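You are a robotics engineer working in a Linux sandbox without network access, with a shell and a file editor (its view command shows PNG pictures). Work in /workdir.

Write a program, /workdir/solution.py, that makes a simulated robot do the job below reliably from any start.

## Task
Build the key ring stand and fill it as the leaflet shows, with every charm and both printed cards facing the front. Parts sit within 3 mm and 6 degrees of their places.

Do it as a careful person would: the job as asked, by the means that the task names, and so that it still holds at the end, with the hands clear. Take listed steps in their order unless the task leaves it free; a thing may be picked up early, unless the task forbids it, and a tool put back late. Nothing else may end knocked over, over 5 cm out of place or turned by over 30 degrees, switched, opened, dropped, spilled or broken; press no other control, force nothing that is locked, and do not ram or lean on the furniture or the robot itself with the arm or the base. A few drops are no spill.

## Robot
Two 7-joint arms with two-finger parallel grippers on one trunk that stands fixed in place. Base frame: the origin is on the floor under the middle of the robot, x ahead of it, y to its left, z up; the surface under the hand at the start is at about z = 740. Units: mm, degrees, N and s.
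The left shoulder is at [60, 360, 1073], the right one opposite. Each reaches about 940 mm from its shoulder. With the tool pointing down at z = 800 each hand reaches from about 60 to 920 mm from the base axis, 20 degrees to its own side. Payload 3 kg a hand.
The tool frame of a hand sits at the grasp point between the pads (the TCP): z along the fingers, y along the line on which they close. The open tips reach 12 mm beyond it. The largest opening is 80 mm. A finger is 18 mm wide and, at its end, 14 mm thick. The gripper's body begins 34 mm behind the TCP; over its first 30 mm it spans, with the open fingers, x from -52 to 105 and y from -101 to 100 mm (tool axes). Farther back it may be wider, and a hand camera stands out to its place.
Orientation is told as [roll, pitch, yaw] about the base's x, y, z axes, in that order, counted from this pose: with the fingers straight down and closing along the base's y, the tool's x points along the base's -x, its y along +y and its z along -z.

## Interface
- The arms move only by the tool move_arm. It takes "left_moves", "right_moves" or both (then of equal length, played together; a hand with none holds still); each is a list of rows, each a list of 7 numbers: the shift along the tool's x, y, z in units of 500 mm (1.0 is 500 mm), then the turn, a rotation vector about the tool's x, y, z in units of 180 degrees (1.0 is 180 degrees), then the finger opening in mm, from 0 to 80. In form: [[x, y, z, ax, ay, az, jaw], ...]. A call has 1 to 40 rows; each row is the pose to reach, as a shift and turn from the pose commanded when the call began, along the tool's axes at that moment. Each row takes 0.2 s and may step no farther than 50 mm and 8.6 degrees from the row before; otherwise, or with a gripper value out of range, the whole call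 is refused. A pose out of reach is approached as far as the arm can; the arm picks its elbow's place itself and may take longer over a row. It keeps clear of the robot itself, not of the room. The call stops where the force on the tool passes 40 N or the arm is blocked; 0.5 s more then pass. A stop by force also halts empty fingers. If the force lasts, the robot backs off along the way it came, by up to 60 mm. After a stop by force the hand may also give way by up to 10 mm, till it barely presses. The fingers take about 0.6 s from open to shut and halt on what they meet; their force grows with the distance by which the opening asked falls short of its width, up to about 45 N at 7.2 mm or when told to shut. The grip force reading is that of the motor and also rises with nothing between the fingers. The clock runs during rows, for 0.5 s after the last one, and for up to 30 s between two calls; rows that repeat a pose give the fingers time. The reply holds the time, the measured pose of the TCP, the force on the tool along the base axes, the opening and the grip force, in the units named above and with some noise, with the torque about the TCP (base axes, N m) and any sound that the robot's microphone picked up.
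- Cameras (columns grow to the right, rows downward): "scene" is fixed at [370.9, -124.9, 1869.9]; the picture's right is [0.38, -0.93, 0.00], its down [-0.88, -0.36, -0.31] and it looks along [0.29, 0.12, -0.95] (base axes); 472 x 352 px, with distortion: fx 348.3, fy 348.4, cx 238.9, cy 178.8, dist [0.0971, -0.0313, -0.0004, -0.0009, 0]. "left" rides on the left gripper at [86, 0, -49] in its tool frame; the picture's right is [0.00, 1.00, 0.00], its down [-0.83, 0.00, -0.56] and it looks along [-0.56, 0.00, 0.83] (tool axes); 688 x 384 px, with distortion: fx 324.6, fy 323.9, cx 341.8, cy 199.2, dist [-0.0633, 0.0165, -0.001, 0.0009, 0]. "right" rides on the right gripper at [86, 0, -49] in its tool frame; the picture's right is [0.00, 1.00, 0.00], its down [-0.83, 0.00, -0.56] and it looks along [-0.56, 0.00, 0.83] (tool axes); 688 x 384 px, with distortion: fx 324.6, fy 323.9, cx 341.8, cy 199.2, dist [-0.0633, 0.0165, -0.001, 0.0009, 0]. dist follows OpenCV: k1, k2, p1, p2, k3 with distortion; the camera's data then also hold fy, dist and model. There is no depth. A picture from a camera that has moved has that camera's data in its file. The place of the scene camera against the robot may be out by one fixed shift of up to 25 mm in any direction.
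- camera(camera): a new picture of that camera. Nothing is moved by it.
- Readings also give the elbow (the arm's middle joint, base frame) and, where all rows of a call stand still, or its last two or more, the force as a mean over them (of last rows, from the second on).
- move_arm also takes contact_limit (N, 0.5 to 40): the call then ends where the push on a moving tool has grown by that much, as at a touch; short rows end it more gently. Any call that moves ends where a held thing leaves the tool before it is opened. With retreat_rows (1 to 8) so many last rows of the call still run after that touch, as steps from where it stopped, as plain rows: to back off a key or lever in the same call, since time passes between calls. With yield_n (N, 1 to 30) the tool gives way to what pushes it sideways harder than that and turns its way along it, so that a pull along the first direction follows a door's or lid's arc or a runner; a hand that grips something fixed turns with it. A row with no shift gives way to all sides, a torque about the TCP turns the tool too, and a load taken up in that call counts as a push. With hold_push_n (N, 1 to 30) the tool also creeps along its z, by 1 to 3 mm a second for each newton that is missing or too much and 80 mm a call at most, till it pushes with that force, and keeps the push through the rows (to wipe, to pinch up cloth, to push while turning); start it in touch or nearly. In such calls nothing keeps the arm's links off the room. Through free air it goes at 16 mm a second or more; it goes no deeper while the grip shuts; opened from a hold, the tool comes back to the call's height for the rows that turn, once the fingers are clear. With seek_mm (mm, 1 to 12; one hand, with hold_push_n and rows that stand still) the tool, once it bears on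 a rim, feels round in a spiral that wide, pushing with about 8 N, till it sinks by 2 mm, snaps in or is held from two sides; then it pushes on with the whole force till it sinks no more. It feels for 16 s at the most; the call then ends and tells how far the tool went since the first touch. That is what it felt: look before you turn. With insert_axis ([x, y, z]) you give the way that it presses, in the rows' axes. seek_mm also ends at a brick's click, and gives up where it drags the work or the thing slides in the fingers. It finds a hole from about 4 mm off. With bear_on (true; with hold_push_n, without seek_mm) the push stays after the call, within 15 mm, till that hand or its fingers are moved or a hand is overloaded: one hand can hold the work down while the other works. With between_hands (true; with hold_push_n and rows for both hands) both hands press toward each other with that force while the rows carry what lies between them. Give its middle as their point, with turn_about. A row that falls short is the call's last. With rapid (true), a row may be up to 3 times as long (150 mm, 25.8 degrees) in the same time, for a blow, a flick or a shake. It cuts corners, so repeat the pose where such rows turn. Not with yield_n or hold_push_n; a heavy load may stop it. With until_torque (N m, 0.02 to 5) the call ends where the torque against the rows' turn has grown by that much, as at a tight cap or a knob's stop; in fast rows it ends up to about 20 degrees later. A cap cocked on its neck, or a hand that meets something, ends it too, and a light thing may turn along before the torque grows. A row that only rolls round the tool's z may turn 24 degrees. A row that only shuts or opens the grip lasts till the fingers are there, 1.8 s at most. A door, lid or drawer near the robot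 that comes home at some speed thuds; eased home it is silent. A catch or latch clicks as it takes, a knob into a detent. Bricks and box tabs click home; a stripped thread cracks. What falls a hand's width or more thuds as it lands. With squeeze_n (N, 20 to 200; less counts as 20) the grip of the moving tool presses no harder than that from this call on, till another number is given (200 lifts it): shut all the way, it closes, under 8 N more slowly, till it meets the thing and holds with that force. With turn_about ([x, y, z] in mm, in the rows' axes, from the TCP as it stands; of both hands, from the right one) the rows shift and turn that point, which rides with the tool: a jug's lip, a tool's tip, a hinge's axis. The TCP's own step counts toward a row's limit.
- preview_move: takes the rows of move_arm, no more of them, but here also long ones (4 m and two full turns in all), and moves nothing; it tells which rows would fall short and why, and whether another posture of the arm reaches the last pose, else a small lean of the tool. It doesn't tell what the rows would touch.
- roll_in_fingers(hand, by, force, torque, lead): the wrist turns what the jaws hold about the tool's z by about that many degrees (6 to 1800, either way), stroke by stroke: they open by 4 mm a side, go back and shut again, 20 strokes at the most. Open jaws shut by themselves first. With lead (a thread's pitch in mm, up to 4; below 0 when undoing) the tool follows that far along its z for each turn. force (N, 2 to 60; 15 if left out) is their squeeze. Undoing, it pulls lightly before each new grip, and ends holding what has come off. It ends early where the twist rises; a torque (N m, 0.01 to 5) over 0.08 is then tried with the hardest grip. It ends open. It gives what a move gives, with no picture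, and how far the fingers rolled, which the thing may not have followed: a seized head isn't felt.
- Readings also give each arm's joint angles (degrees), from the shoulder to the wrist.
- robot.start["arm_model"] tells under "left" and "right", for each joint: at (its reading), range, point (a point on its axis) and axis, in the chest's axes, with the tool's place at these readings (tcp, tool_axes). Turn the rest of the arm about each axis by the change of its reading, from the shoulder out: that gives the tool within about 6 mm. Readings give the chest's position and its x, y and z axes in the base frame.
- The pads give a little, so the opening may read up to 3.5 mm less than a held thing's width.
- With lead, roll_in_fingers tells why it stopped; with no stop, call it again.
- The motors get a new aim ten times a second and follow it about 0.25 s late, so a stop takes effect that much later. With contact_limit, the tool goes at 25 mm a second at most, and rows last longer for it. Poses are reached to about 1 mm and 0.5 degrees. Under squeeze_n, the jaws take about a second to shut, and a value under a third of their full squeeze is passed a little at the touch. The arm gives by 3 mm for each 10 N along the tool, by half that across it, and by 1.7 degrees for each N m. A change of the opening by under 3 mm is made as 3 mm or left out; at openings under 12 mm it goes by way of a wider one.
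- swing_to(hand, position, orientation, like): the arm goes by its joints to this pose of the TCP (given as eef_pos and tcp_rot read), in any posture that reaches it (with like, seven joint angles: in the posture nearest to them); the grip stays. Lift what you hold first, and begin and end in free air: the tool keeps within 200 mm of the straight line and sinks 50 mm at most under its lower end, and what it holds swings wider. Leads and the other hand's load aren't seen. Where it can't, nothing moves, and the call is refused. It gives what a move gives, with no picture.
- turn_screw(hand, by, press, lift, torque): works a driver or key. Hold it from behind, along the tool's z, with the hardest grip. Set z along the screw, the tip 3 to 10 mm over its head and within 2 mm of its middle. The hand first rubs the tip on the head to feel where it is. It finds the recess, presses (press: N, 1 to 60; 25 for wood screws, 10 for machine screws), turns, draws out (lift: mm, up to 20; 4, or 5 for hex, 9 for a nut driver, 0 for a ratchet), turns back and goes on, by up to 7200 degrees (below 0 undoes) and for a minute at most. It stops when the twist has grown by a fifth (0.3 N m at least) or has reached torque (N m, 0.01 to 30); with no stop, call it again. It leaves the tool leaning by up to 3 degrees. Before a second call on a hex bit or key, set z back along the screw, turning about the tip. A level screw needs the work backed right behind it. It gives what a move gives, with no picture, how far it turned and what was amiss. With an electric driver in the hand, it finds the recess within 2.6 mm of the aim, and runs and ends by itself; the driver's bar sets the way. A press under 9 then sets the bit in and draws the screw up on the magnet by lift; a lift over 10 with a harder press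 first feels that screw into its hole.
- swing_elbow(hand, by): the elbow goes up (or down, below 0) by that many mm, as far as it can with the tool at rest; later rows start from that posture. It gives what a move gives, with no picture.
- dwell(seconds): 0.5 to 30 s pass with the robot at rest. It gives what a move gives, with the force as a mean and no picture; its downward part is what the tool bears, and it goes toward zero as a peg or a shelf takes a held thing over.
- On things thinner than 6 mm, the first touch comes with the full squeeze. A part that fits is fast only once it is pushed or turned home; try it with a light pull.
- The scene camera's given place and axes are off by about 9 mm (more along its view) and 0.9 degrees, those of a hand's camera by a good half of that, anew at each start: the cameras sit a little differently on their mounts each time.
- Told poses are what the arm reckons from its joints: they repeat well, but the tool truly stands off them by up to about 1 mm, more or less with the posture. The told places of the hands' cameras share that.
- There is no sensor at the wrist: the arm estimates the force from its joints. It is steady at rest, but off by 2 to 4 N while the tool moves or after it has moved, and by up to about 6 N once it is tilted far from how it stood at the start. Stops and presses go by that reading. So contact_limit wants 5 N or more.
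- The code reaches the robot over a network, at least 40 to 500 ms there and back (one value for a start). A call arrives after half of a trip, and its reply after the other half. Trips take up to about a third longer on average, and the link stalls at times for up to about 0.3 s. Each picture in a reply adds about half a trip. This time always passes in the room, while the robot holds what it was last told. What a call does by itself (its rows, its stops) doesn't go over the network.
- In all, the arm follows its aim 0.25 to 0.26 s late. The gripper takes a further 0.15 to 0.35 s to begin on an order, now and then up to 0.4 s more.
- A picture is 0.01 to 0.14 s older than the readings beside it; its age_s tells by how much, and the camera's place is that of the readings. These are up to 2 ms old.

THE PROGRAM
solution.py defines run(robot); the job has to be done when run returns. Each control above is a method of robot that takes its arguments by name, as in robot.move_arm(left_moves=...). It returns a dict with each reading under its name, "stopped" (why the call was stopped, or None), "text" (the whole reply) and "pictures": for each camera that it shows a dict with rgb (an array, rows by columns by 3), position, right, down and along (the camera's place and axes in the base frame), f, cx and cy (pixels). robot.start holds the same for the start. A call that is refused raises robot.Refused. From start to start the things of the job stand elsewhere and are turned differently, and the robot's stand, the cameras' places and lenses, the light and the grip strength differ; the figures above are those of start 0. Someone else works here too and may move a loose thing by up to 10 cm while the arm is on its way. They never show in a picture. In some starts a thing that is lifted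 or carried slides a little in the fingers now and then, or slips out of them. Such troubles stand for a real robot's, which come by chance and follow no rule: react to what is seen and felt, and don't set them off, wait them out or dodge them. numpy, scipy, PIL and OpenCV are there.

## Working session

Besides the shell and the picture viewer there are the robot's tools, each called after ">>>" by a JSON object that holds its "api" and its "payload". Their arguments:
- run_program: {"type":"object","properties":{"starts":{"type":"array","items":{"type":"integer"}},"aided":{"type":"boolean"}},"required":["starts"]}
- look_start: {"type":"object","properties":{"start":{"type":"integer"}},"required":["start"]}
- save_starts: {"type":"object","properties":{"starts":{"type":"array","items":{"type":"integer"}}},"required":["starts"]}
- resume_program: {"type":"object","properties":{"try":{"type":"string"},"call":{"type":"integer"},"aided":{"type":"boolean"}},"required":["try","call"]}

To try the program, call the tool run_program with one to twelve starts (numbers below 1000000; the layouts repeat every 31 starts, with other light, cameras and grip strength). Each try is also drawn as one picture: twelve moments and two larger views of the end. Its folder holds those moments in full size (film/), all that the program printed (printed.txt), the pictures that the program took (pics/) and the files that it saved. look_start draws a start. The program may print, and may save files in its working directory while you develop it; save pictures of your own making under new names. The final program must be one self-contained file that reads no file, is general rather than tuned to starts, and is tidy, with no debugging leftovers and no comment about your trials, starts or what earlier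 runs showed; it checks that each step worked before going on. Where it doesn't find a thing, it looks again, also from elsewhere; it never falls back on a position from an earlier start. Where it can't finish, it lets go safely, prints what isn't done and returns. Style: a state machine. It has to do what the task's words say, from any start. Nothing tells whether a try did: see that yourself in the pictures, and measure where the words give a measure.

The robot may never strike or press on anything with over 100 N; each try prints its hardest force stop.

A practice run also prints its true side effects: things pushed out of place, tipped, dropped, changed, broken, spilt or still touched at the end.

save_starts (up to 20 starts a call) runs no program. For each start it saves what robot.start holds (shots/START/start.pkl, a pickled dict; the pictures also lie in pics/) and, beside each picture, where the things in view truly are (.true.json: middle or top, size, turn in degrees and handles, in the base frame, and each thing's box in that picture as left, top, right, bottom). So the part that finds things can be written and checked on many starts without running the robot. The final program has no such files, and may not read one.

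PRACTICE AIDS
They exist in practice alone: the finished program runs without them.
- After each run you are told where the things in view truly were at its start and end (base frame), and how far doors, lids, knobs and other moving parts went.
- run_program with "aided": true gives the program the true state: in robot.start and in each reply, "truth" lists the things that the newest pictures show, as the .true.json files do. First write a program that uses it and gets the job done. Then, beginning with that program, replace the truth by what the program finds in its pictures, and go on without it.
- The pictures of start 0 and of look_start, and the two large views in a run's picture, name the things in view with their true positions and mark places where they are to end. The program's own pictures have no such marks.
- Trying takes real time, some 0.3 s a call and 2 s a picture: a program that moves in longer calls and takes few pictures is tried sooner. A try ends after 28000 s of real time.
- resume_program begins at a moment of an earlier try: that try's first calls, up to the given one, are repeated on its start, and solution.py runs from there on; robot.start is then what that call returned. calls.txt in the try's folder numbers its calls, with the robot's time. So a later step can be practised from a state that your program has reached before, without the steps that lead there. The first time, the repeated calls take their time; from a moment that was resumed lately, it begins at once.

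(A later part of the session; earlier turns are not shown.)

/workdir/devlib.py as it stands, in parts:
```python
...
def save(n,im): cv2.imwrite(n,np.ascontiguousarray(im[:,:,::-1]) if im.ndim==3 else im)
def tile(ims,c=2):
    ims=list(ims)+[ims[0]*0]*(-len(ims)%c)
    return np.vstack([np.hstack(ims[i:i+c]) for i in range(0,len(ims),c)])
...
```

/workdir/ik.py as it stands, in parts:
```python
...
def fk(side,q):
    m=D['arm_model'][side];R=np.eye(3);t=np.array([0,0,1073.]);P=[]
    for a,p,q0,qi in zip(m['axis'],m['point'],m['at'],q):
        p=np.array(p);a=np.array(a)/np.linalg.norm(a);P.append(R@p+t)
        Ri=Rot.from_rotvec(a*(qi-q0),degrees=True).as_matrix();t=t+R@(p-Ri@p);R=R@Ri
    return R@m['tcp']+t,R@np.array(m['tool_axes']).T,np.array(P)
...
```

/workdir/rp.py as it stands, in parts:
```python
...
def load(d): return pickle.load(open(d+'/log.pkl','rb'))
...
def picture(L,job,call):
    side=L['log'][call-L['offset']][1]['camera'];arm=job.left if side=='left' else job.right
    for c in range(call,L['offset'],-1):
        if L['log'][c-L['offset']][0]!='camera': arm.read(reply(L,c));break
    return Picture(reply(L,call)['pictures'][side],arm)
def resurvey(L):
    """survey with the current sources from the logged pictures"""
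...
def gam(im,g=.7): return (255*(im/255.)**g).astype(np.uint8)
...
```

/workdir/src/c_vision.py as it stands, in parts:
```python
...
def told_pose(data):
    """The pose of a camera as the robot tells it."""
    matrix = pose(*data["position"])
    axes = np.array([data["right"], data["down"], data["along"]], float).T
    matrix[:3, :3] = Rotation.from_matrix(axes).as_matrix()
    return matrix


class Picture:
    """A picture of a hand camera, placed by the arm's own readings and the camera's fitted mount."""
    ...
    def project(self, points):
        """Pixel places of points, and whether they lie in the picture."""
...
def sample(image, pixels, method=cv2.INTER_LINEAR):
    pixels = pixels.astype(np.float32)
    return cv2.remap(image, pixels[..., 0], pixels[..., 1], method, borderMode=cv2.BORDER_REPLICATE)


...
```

View /workdir/v/a.png

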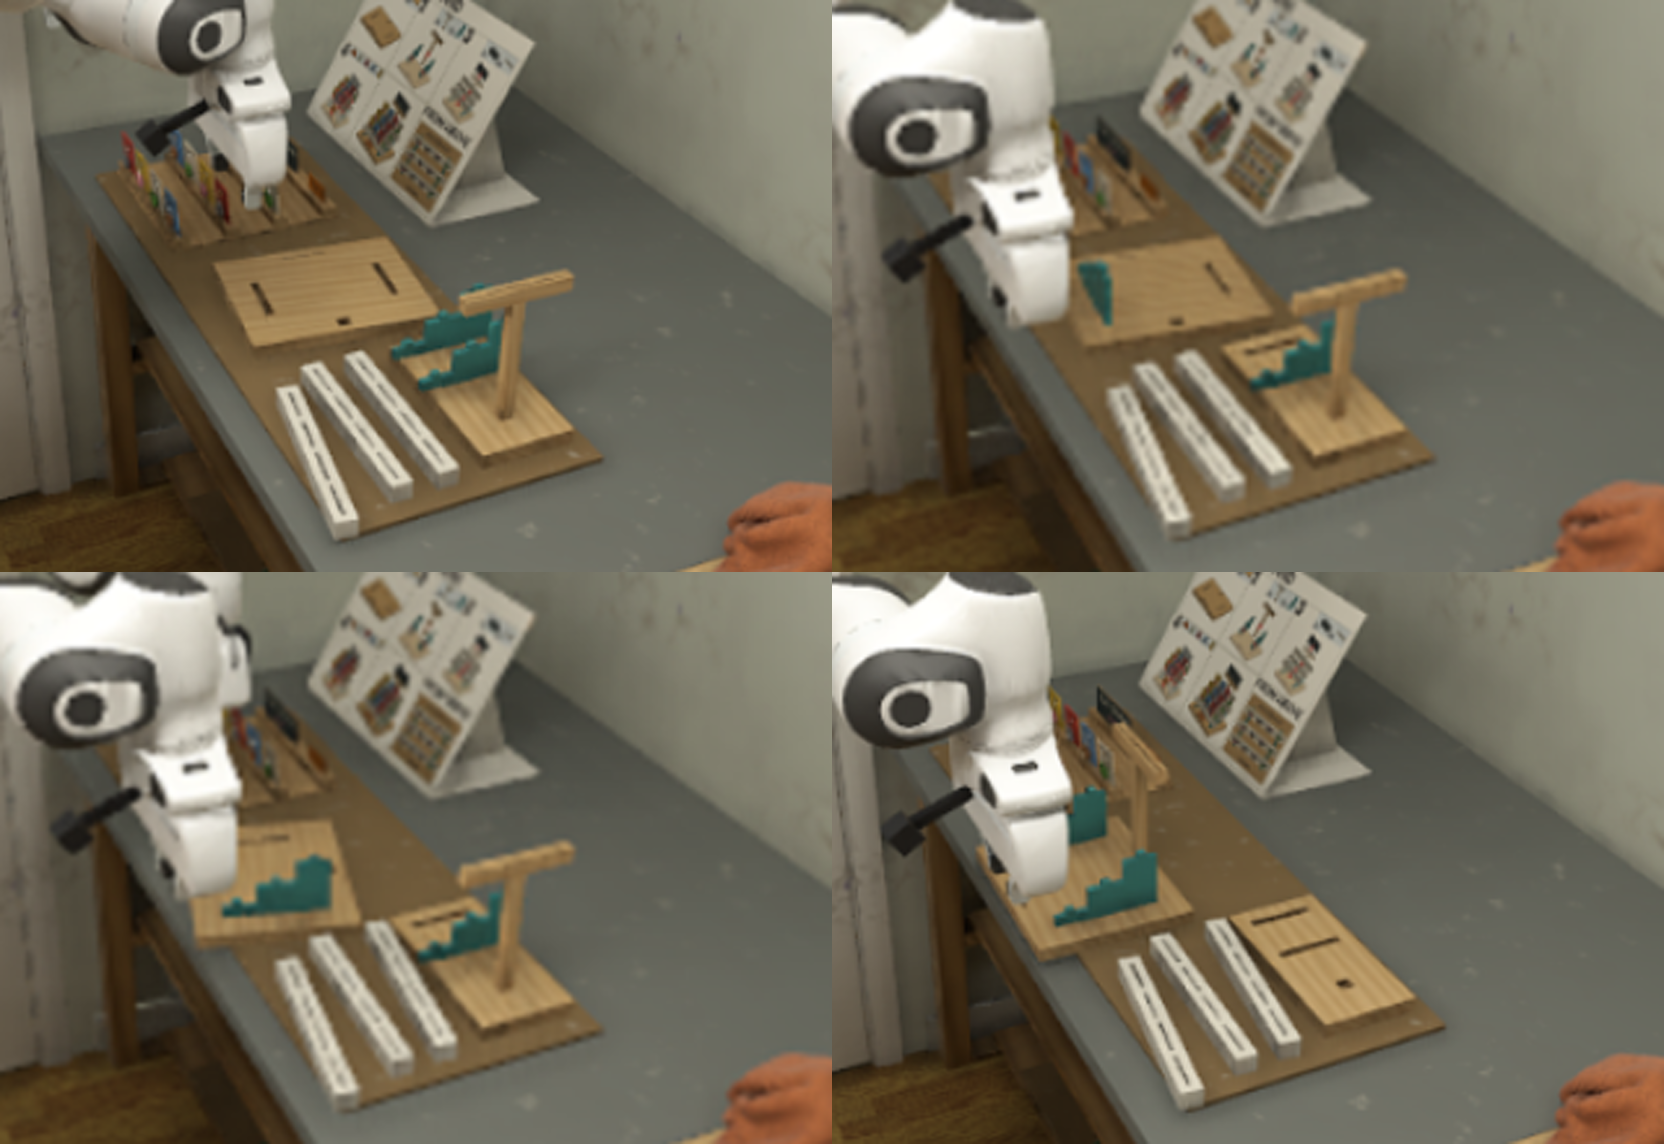

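```bash
cd /workdir; cat rp.py; python -c "
import pickle,numpy as np
L=pickle.load(open('runs/018_start5/log.pkl','rb'))['log']
for i in list(range(255,262))+list(range(366,379)):
    n,k,r=L[i]
    if n=='camera':continue
    print(i,n,[x[0] for x in k if 'moves' in x],r['left_eef_pos'],r['left_tcp_rot'],r['left_joint angles'],r['left_elbow'])
print(L[371][2]['text'])
print(L[0][2]['arm_model']['left']['range'])
"
```

```text
# offline replay of a logged run with the current sources
from devlib import *
def load(d): return pickle.load(open(d+'/log.pkl','rb'))
exec(open('/workdir/dev_tail.py').read().split('_fit, _support = fit')[0].replace("globals().items()","list(globals().items())"))
class Dummy:
    def __init__(s,start): s.start=start
def job_at(L,call):
    job=Job(Dummy(L['log'][0][2]));_restore(job,L['snaps'][call]);return job
def reply(L,call): return L['log'][call-L['offset']][2]
def picture(L,job,call):
    side=L['log'][call-L['offset']][1]['camera'];arm=job.left if side=='left' else job.right
    for c in range(call,L['offset'],-1):
        if L['log'][c-L['offset']][0]!='camera': arm.read(reply(L,c));break
    return Picture(reply(L,call)['pictures'][side],arm)
def resurvey(L):
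    """survey with the current sources from the logged pictures"""
    class Rep:
        def __init__(s): s.start=L['log'][0][2];s.i=0
        def __getattr__(s,name):
            def f(**k):
                while True:
                    s.i+=1;n,a,r=L['log'][s.i]
                    if n==name: return r
            return f
    job=Job(Rep());job.survey();return job
def gam(im,g=.7): return (255*(im/255.)**g).astype(np.uint8)
def both(p,parts,s,crop=None,only=None):
    a=overlay(p,parts,s=s,crop=crop,only=only);r=overlay(p,parts,s=s,crop=crop,only=[Part('',SIDE,pose(z=1e5))])
    return gam(np.hstack([r,a]) if a.shape[1]<=900 else np.vstack([r,a]))
255 move_arm ['l'] [681.2, -94.5, 887.4] [-0.1, 0.0, -87.6] [-115.0, -66.7, 126.1, 61.1, 50.8, 73.6, -70.1] [250.9, 108.0, 1153.0]
256 move_arm ['l'] [681.3, -94.4, 887.5] [-0.1, -0.1, -87.6] [-115.0, -66.7, 126.1, 61.1, 50.8, 73.7, -70.2] [250.9, 108.0, 1153.0]
257 move_arm ['l'] [681.0, -94.2, 886.8] [-0.1, -0.1, -87.6] [-115.0, -66.7, 126.1, 61.2, 50.8, 73.6, -70.2] [250.9, 108.0, 1153.0]
258 move_arm ['l'] [681.1, -94.2, 917.3] [-0.1, -0.1, -87.6] [-114.8, -64.7, 124.9, 60.6, 50.0, 76.2, -69.8] [250.2, 111.1, 1165.1]
259 dwell [] [681.0, -94.1, 916.8] [-0.1, -0.1, -87.6] [-114.8, -64.8, 124.9, 60.6, 50.0, 76.1, -69.8] [250.2, 111.1, 1165.1]
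261 move_arm ['l'] [440.1, 379.1, 1059.1] [0.0, 0.0, 0.1] [-64.3, -50.6, 53.7, 146.4, 40.4, 74.0, -36.5] [26.9, 138.8, 1311.0]
366 move_arm ['l'] [680.4, -96.6, 889.7] [1.2, 0.5, -87.1] [11.8, 61.5, 43.4, 62.7, -41.5, 69.3, -34.2] [348.0, 241.9, 1171.2]
367 move_arm ['l'] [680.2, -96.4, 888.4] [1.2, 0.5, -87.1] [11.8, 61.6, 43.4, 62.8, -41.6, 69.2, -34.1] [348.0, 241.9, 1171.2]
368 move_arm ['l'] [679.2, -96.8, 918.7] [1.2, 0.5, -87.1] [11.6, 59.2, 44.0, 62.5, -40.3, 71.5, -34.6] [343.9, 243.2, 1184.1]
369 dwell [] [679.2, -96.7, 918.3] [1.2, 0.5, -87.1] [11.6, 59.2, 44.0, 62.5, -40.3, 71.6, -34.6] [343.9, 243.2, 1184.1]
371 move_arm ['l'] [666.2, 390.5, 1038.2] [-36.7, 52.4, 47.0] [-64.1, 35.1, 55.0, 102.6, 32.6, 73.1, 39.9] [217.1, 529.0, 1304.1]
372 move_arm ['l'] [664.5, 388.6, 1040.9] [-35.0, 54.5, 48.6] [-63.8, 35.2, 54.7, 102.1, 33.0, 74.4, 41.9] [218.0, 528.9, 1304.2]
373 move_arm ['l'] [664.2, 386.9, 1043.8] [-33.6, 56.3, 50.1] [-63.4, 35.4, 54.4, 101.6, 33.5, 75.5, 43.6] [219.0, 528.9, 1303.0]
374 move_arm ['l'] [663.6, 385.5, 1045.8] [-32.1, 57.8, 51.5] [-63.2, 35.6, 54.2, 101.1, 33.8, 76.6, 45.1] [221.0, 529.1, 1302.1]
375 move_arm ['l'] [662.7, 384.3, 1047.6] [-30.6, 59.2, 52.8] [-62.9, 35.7, 53.9, 100.7, 34.1, 77.5, 46.4] [222.0, 529.2, 1301.0]
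376 move_arm ['l'] [662.4, 383.1, 1048.9] [-28.9, 60.3, 54.1] [-62.4, 36.0, 53.5, 100.0, 34.0, 78.6, 47.7] [223.1, 529.0, 1299.9]
377 move_arm ['l'] [662.2, 382.8, 1049.9] [-27.6, 61.1, 55.1] [-62.0, 36.2, 53.3, 99.5, 34.1, 79.4, 48.7] [225.1, 529.0, 1298.9]
378 move_arm ['l'] [439.9, 380.3, 1060.0] [-0.3, 0.2, 0.3] [-58.2, -44.8, 49.1, 146.8, 34.7, 70.3, -31.8] [16.0, 171.1, 1335.0]
time: 625.6
left_eef_pos: [666.2, 390.5, 1038.2]
left_tcp_rot: [-36.7, 52.4, 47.0]
left_wrist_force: [-3.4, -1.1, -1.7]
left_moment: [0.08, -0.52, 0.06]
left_finger_gap: 14.3
left_grasp_force: 0.0
left_joint angles: [-64.1, 35.1, 55.0, 102.6, 32.6, 73.1, 39.9]
left_elbow: [217.1, 529.0, 1304.1]
right_eef_pos: [440.1, -379.5, 1059.9]
right_tcp_rot: [-0.2, -0.1, 0.0]
right_wrist_force: [0.9, 1.5, 1.8]
right_moment: [-0.04, 0.16, -0.09]
right_finger_gap: 14.3
right_grasp_force: 0.1
right_joint angles: [-1.8, -29.0, -1.0, 149.4, -0.8, 59.5, -2.3]
right_elbow: [-21.0, -359.1, 1389.0]
left joints allow a turn about the tool's z of: [290.0, -80.0]
the left wrist leant on something, up to 14 N
chest position: [-0.2, -0.2, 1073.0]
chest axes: [[1.0, 0.0001, 0.0001], [-0.0001, 1.0, 0.0001], [-0.0001, -0.0001, 1.0]]
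stops so far: 1
stopped in row 33 (left hand): the arm was blocked; the commanded pose is now the measured one
[[-164.0, 164.0], [-99.0, 99.0], [-164.0, 164.0], [6.0, 174.0], [-164.0, 164.0], [-33.0, 179.0], [-209.0, 119.0]]
```

View /workdir/runs/018_start5/film.png

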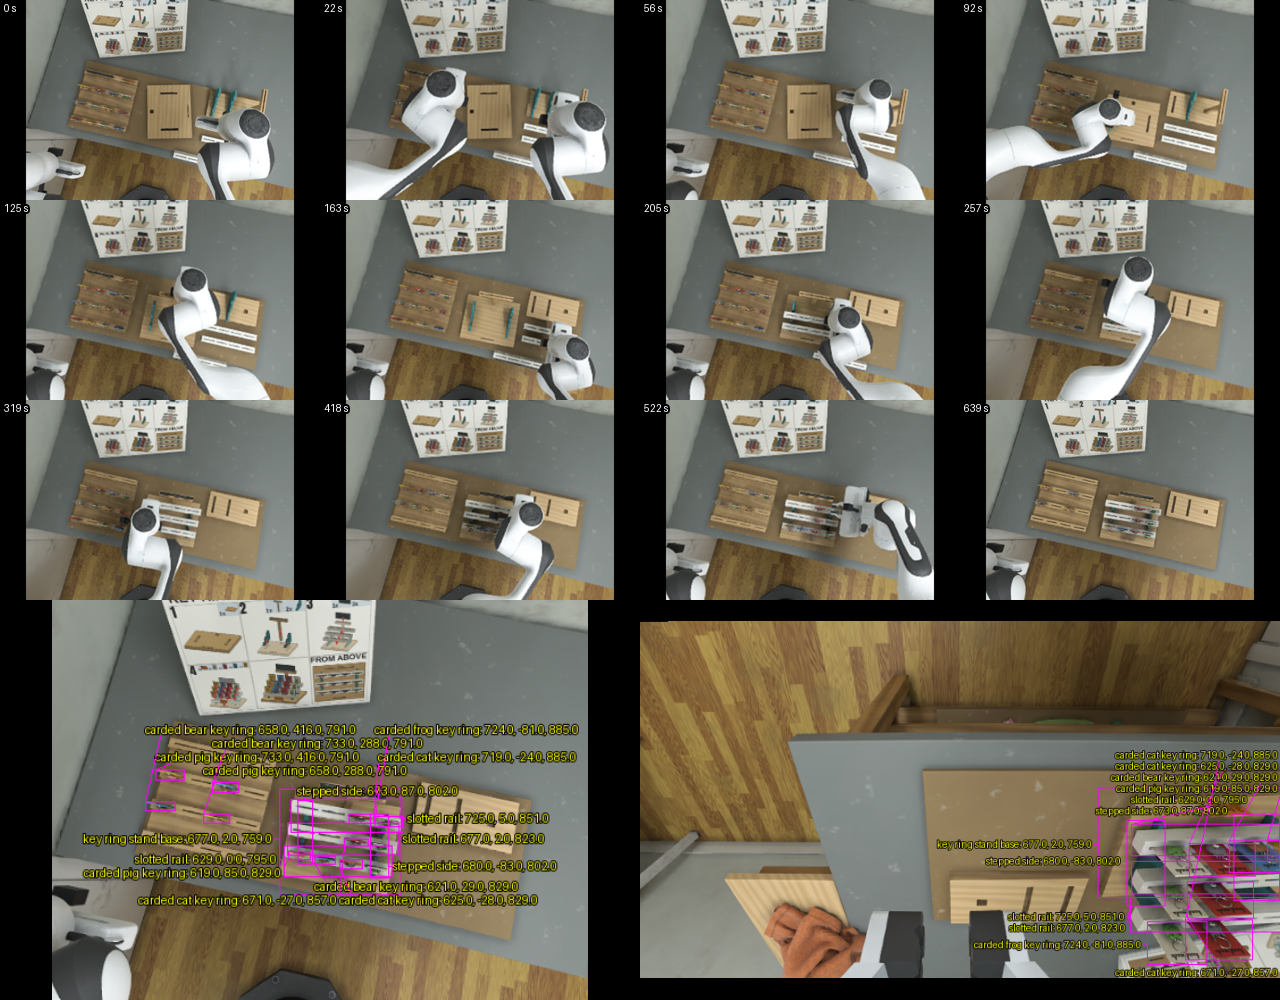

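```bash
cd /workdir; cat devlib.py | head -60; cat ik.py | head -40; python -c "
import pickle,numpy as np
L=pickle.load(open('runs/018_start5/log.pkl','rb'))['log']
m=L[0][2]['arm_model']['left'];print(m)
for i in range(371,378): print([l for l in L[i][2]['text'].split('\n') if 'leant' in l])
"; grep -l "lever" shots/*/*/*.true.json shots/*/*.true.json 2>/dev/null | head -40
```

```text
import pickle,glob,json,time,sys,re
import numpy as np,cv2
np.set_printoptions(precision=2,suppress=True,linewidth=170)
for _f in sorted(glob.glob('/workdir/src/[a-y]_*.py')): exec(compile(open(_f).read(),_f,'exec'))
class FakeArm:
    def __init__(s,side,st,gap=12):
        s.side=side;s.calibration=np.eye(4);s.gap=gap
        s.mount=inv(tool(*st[side+'_eef_pos'],*st[side+'_tcp_rot']))@told_pose(st['pictures'][side])
def loadlog(path,skip=0):
    log=pickle.load(open(path,'rb'));A={s:FakeArm(s,log[0]) for s in('left','right')}
    return [Picture(r['pictures'][s],A[s]) for r in log[skip:] for s in A if s in r.get('pictures',{})],A
def overlay(p,parts,s=2,only=None,crop=None):
    im=cv2.resize(p.rgb.clip(0,255).astype(np.uint8),None,fx=s,fy=s,interpolation=cv2.INTER_CUBIC);occ=p.occluders(parts)
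    off=np.arange(-3,3.1,.5)
    for part in only or parts:
        e=Edges(p,part,occ);st=e.strength(off);m,w=nearest_peaks(st,off,np.zeros(len(st)),1.)
        for q,ok in zip(e.pixels,(abs(m)<1)&(w>.15)):
            cv2.circle(im,tuple(np.round(((q+.5)*s-.5)*16).astype(int).tolist()),12,(0,255,0) if ok else (255,0,255),-1,cv2.LINE_AA,4)
    if crop: im=im[int(crop[1]*s):int(crop[3]*s),int(crop[0]*s):int(crop[2]*s)]
    return im
def save(n,im): cv2.imwrite(n,np.ascontiguousarray(im[:,:,::-1]) if im.ndim==3 else im)
def tile(ims,c=2):
    ims=list(ims)+[ims[0]*0]*(-len(ims)%c)
    return np.vstack([np.hstack(ims[i:i+c]) for i in range(0,len(ims),c)])
def truth(start):
    T={}
    for f in glob.glob(f'/workdir/shots/{start%31}/pics/*.true.json'):
        for t in json.load(open(f))['things']: T[(t['name'],tuple(t['centre']))]=t
    return list(T.values())
def ortho(p,frame,w,h,s=2):
    g=np.stack(np.meshgrid(np.arange(-w*s,w*s)/s,np.arange(-h*s,h*s)/s,indexing='xy'),-1);g=np.concatenate([g,0*g[...,:1]],-1)
    px,ok=p.project(apply(frame,g));return (sample(p.rgb,px,cv2.INTER_CUBIC)*ok[...,None]).clip(0,255).astype(np.uint8)
def calibrated(st,run='011'):
    P,A=loadlog(f'runs/{run}_start{st}/log.pkl',1)
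    t=[t for t in truth(st) if 'stand base' in t['name']][0]
    for side in A:
        base=Part('base',BASE,pose(t['centre'][0],t['centre'][1],DECK_Z,yaw=t['yaw']+90))
        Q=[p for p in P if p.arm.side==side]
        for k in (1,0): fit(Q,[base],{base:[4,4,.3,.05,.05,1.5]},[4,4,8,.5,.5,.5],search=k)
    return P,A,base
def gridded(im,w,h,s,step=10):
    im=im.copy()
    for k in range(-30,31):
        u=int((k*step+w)*s);v=int((k*step+h)*s)
        if 0<=u<im.shape[1]: im[:6,u]=(0,255,255);im[::4,u]=(0,255,255) if k%5==0 else im[::4,u]
        if 0<=v<im.shape[0]: im[v,:6]=(0,255,255);im[v,::4]=(0,255,255) if k%5==0 else im[v,::4]
    return im
import numpy as np, pickle
from scipy.spatial.transform import Rotation as Rot
from scipy.optimize import least_squares
R0=np.diag([-1.,1.,-1.])
def rpy(r,p,y): return Rot.from_euler('xyz',[r,p,y],degrees=True).as_matrix()@R0
D=pickle.load(open('/workdir/shots/0/start.pkl','rb'))
def fk(side,q):
    m=D['arm_model'][side];R=np.eye(3);t=np.array([0,0,1073.]);P=[]
    for a,p,q0,qi in zip(m['axis'],m['point'],m['at'],q):
        p=np.array(p);a=np.array(a)/np.linalg.norm(a);P.append(R@p+t)
        Ri=Rot.from_rotvec(a*(qi-q0),degrees=True).as_matrix();t=t+R@(p-Ri@p);R=R@Ri
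    return R@m['tcp']+t,R@np.array(m['tool_axes']).T,np.array(P)
def ik(side,p,R,q0,fix=None):
    m=D['arm_model'][side];lo,hi=np.array(m['range']).T
    def f(q):
        t,Rq,P=fk(side,q);r=[*(t-p),*(Rot.from_matrix(R.T@Rq).as_rotvec(degrees=True)*5),*((q-q0)*.002)]
        if fix: r.append(q[fix[0]]-fix[1])
        return r
    o=least_squares(f,np.clip(q0,lo+1,hi-1),bounds=(lo,hi));return o.x,np.linalg.norm(o.fun[:6])
if __name__=='__main__':
    np.set_printoptions(precision=0,suppress=True,linewidth=160)
    print(fk('left',[51.2,85.2,-44.5,26.3,-14.1,113.9,116.5])[0])
    for name,e,q7 in (('top',[0,68,90],100),('below',[0,-68,-90],-70)):
      for p in ([670,25,876],[718,25,924],[670,130,876],[670,-20,876]):
        print(name,p)
        for j3 in (-60,-40,-20,0,20,40):
            q,err=ik('left',np.array(p,float),rpy(*e),np.array([0,30,j3,100,60,90,q7.__float__()]),fix=(2,j3))
            print('  ',j3,q,'err %.1f'%err,'elbow',fk('left',q)[2][3],'wrist',fk('left',q)[2][4])
{'at': [-1.84, -25.06, 3.8, 156.68, 2.15, 48.32, 0.07], 'range': [[-164.0, 164.0], [-99.0, 99.0], [-164.0, 164.0], [6.0, 174.0], [-164.0, 164.0], [-33.0, 179.0], [-209.0, 119.0]], 'point': [[60.0, 360.0, 0.0], [60.0, 360.0, 0.0], [-73.8, 355.7, 286.2], [0.9, 352.6, 321.1], [342.7, 348.5, 127.6], [342.7, 348.5, 127.6], [430.7, 348.3, 20.6]], 'axis': [[0.0, 0.0, -1.0], [-0.0321, 0.9995, 0.0], [0.4234, 0.0136, -0.9058], [0.0279, 0.9992, 0.0281], [-0.7473, 0.0022, 0.6645], [0.003, 1.0, 0.0], [-0.0006, 0.0, 1.0]], 'slides': [False, False, False, False, False, False, False], 'tcp': [430.8, 348.3, -79.4], 'tool_axes': [[-1.0, 0.0017, -0.0006], [0.0017, 1.0, 0.0], [0.0006, 0.0, -1.0]]}
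['the left wrist leant on something, up to 14 N']
['the left wrist leant on something, up to 43 N']
['the left wrist leant on something, up to 46 N']
['the left wrist leant on something, up to 44 N']
['the left wrist leant on something, up to 57 N']
['the left wrist leant on something, up to 40 N']
['the left wrist leant on something, up to 32 N']
```

```bash
cd /workdir; python -c "
from ik import *
np.set_printoptions(precision=0,suppress=True,linewidth=160)
L=pickle.load(open('runs/018_start5/log.pkl','rb'))['log']
for i in range(371,378):
    t,R,P=fk('left',L[i][2]['left_joint angles']);print(t,'elbow',P[3],'j5/6',P[5],'j7',P[6],'z',(R[:,2]*100))
"
python - <<'E'
from rp import *
L=load('runs/018_start5');job=resurvey(L)
ims=[]
for c,(n,k,r) in enumerate(L['log'][:26]):
    if n=='camera' and k['camera']=='left':
        p=picture(L,job,c);im=p.rgb.astype(np.uint8).copy()
        for y,col in((600,(255,0,0)),(650,(0,255,0)),(700,(0,0,255)),(750,(255,255,0))):
          for z in (0,740):
            pts=np.array([[x,y,z] for x in range(0,1500,10)],float);px,ok=p.project(pts)
            for q in px[ok]: cv2.circle(im,tuple(q.round().astype(int).tolist()),1,col if z else tuple(c//2+100 for c in col),-1)
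        ims.append(im)
save('v/a.png',tile(ims[:4],2))
E
```

```text
[ 666.  390. 1038.] elbow [ 217.  529. 1304.] j5/6 [ 586.  552. 1172.] j7 [ 666.  478. 1087.] z [  0. -87. -49.]
[ 665.  389. 1041.] elbow [ 218.  529. 1304.] j5/6 [ 588.  554. 1173.] j7 [ 666.  477. 1088.] z [ -1. -88. -48.]
[ 665.  387. 1043.] elbow [ 220.  529. 1303.] j5/6 [ 589.  554. 1173.] j7 [ 667.  475. 1089.] z [ -2. -89. -46.]
[ 664.  386. 1046.] elbow [ 220.  529. 1302.] j5/6 [ 591.  556. 1174.] j7 [ 667.  475. 1091.] z [ -3. -89. -45.]
[ 663.  385. 1047.] elbow [ 221.  529. 1301.] j5/6 [ 592.  557. 1174.] j7 [ 667.  475. 1091.] z [ -4. -90. -44.]
[ 663.  384. 1048.] elbow [ 223.  529. 1300.] j5/6 [ 594.  558. 1174.] j7 [ 668.  474. 1092.] z [ -5. -90. -43.]
[ 663.  383. 1050.] elbow [ 225.  529. 1299.] j5/6 [ 596.  558. 1175.] j7 [ 669.  473. 1093.] z [ -6. -90. -43.]
```

View /workdir/v/a.png

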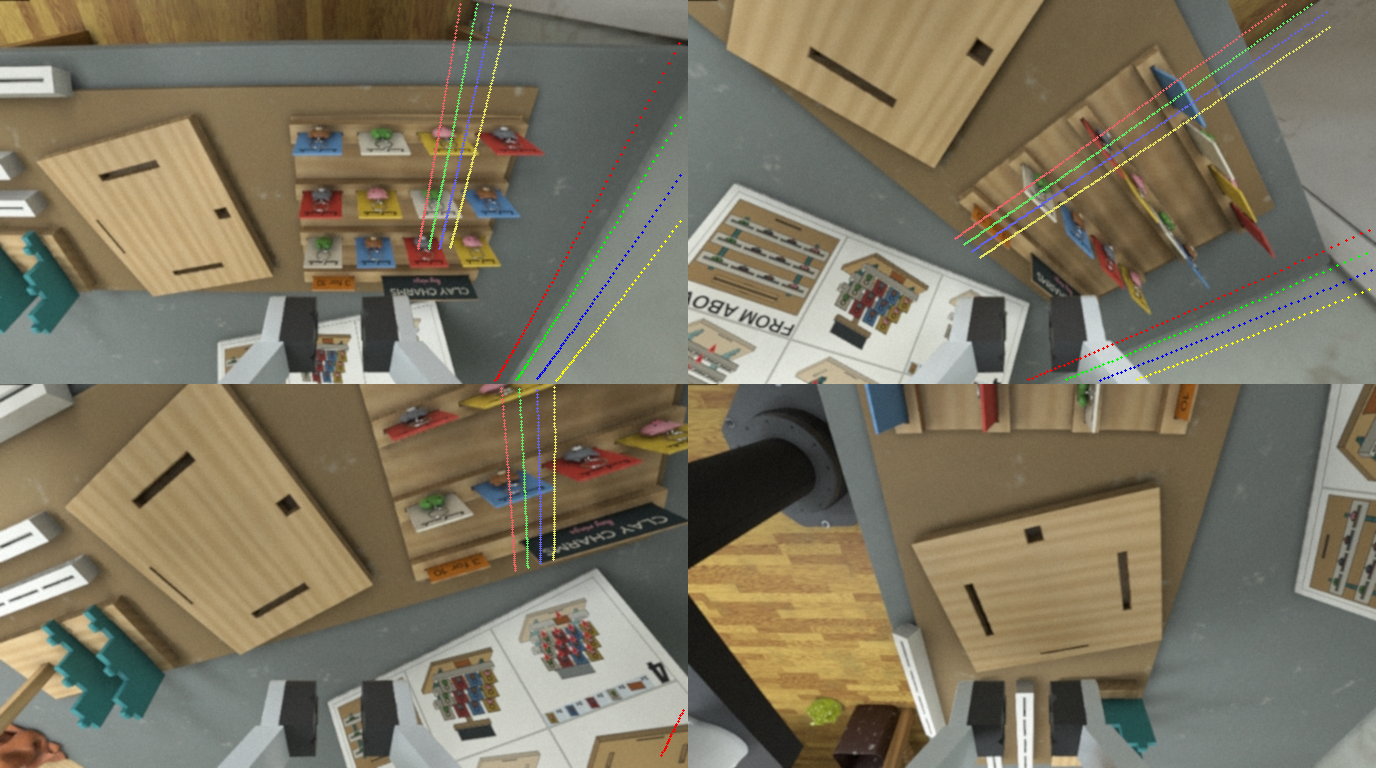

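```bash
cd /workdir; python - <<'E'
from rp import *
ims=[]
for s in (0,1,2,3,8,12,13,17,18,19,24,25):
    D=pickle.load(open(f'shots/{s}/start.pkl','rb'));d=D['pictures']['scene']
    class A: pass
    a=A();a.gap=80;a.pose=np.eye(4);a.mount=told_pose(d)
    p=Picture(d,a)
    xs=np.arange(200,1300,3.);ys=np.arange(900,100,-3.)
    g=np.stack([*np.meshgrid(xs[::-1],ys,indexing='ij'),np.full((len(xs),len(ys)),740.)],-1)
    px,ok=p.project(g);im=(sample(p.rgb,px)*ok[...,None]).clip(0,255).astype(np.uint8)
    im=gam(im)
    for y in (500,600,700): im[::6,int((900-y)/3)]=(255,0,0)
    cv2.putText(im,str(s),(5,20),0,.7,(0,255,255),2);ims.append(im)
save('v/a.png',tile(ims,6))
E
python - <<'E'
import json,glob
for s in range(31):
    for f in glob.glob(f'/workdir/shots/{s}/pics/*.true.json'):
        for t in json.load(open(f))['things']:
            if not any(k in t['name'] for k in('carded','rail','side','base','post','sign','price','holder')): print(s,t['name'],t['centre'])
E
```

```text
(no output)
```

View /workdir/v/a.png

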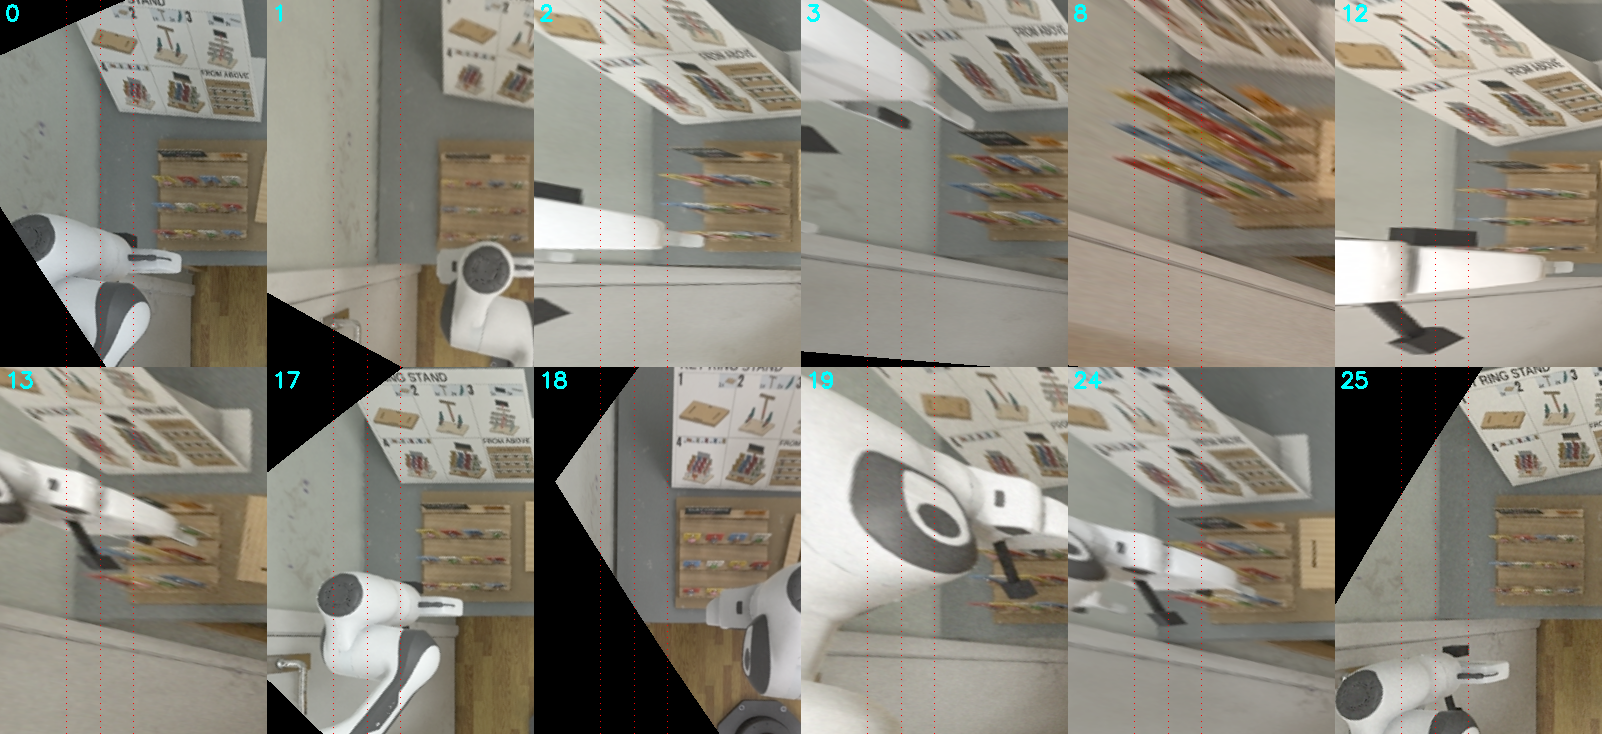

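```bash
cd /workdir; python -c "
import pickle,numpy as np
for d in ('016_start0','017_start0','018_start1','018_start5','018_start13'):
    L=pickle.load(open(f'runs/{d}/log.pkl','rb'))['log']
    for s in('left','right'):
        E=np.array([r[s+'_elbow']+r[s+'_eef_pos'] for n,k,r in L if n not in('camera',)])
        J=np.array([r[s+'_joint angles'] for n,k,r in L if n not in('camera',)])
        y=E[:,1]; 
        if d=='018_start5' and s=='left': y=y[:-12]
        print(d,s,'elbow y',y.min().round(),y.max().round(),'z min',E[:,2].min().round(),'J',J.min(0).round(),J.max(0).round())
"; grep -n "left the tool" -B40 runs/017_start0/printed.txt | grep -E "grasp|move" | cut -c1-150 | tail -14; grep -E "fit grasp" runs/017_start0/printed.txt | tail -22 | cut -c1-80 | awk 'NR%2==0'
```

```text
016_start0 left elbow y 267.0 420.0 z min 1168.0 J [ -33.  -33.    6.   56.  -32.   56. -130.] [ 11.  60.  38. 149.  17.  79.  71.]
016_start0 right elbow y -423.0 -174.0 z min 1187.0 J [ -45.  -38.  -12.   64.  -40.  -28. -139.] [ 39.  55.  46. 155.  25.  69.  64.]
017_start0 left elbow y 196.0 453.0 z min 1131.0 J [-43. -33.   5.  40. -39.  31. -75.] [ 24.  67.  44. 149.  18.  80.  40.]
017_start0 right elbow y -468.0 -222.0 z min 1207.0 J [-46. -38.   7.  94.   2.  43. -24.] [ 19.  55.  48. 148.  55.  65.  58.]
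018_start1 left elbow y 212.0 471.0 z min 1121.0 J [ -48.  -39.    6.   58.  -60.   33. -131.] [ 13.  70.  52. 149.  27.  66. 107.]
018_start1 right elbow y -431.0 -180.0 z min 1140.0 J [  -9.  -32.  -24.   55.  -14.   26. -139.] [ 34.  64.  26. 149.  17.  68.  64.]
018_start5 left elbow y 89.0 497.0 z min 1121.0 J [-153.  -71.    4.   50.  -54.   40. -132.] [ 12.  62. 135. 157.  56.  86.  72.]
018_start5 right elbow y -428.0 -259.0 z min 1179.0 J [ -21.  -29.   -1.   56. -137.    4. -138.] [ 15.  56.  30. 149.  78.  74.  65.]
018_start13 left elbow y 215.0 363.0 z min 1178.0 J [ -33.  -33.   -1.   72.  -37.   53. -130.] [ 23.  57.  40. 149.  17.  64.  71.]
018_start13 right elbow y -387.0 -166.0 z min 1139.0 J [  -9.  -29.  -11.   58.  -27.   27. -155.] [ 43.  65.  26. 150.   6.  73.  64.]
814-    #480 776s move l n17 [666.  -98.1 912.7] e [-0.   0.9 -0.3  0.1 -0.3  0.3] F [-0.6  0.9  0.4] gap 1.0 44.7 
820-    #483 782s move l n17 [ 614.1   -3.6 1029.8] e [ 0.3  0.3 -0.2 -0.1 -0.1  0.1] F [-0.4  0.4 -0.1] gap 1.0 45.1 
828-    #486 789s move l n17 [666.3 -98.8 912.7] e [ 0.3  0.2 -0.1  0.1  0.   0.2] F [-0.4  0.8  0.4] gap 1.0 44.8 
834-    #489 795s move l n17 [ 614.1   -3.2 1030. ] e [ 0.3  0.7  0.  -0.  -0.1 -0.1] F [-1.9  1.2  0. ] gap 1.0 45.5 
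842-    #492 802s move l n17 [666.3 -98.8 912.4] e [ 0.2  0.1 -0.5  0.1  0.   0.4] F [-0.1  0.8  0.7] gap 1.0 44.8 
848:    #495 808s move l n17 [ 615.7   -6.2 1030.5] e [ 1.8 -2.3  0.5 -0.1  0.1 -1.7] F [ 0.7 -0.5  1.3] gap 0.0 34.9 stopped in row 17 (left hand): t
      fit grasp [-0.22  0.03  1.84 -0.07 -0.81 -0.01]
      fit grasp [-0.28  0.2   2.46 -0.05 -1.98  0.02]
      fit grasp [ 0.18  0.08 -0.04  0.02 -0.09  0.  ]
      fit grasp [-0.65  0.13  0.03  0.   -0.27  0.02]
      fit grasp [-0.37  0.17 -0.27 -0.01 -0.82  0.01]
      fit grasp [-0.01  0.17 -0.44  0.01 -0.2   0.02]
      fit grasp [ 0.86 -0.11  0.22  0.02  3.83 -0.05]
      fit grasp [ 2.9   0.01 -0.16 -0.03  1.71  0.01]
      fit grasp [-0.7   0.2   0.64 -0.01 -0.87  0.02]
      fit grasp [ 2.04  0.03  0.57 -0.04  0.94  0.02]
      fit grasp [-0.92  0.27  0.53 -0.05 -0.65  0.03]
```

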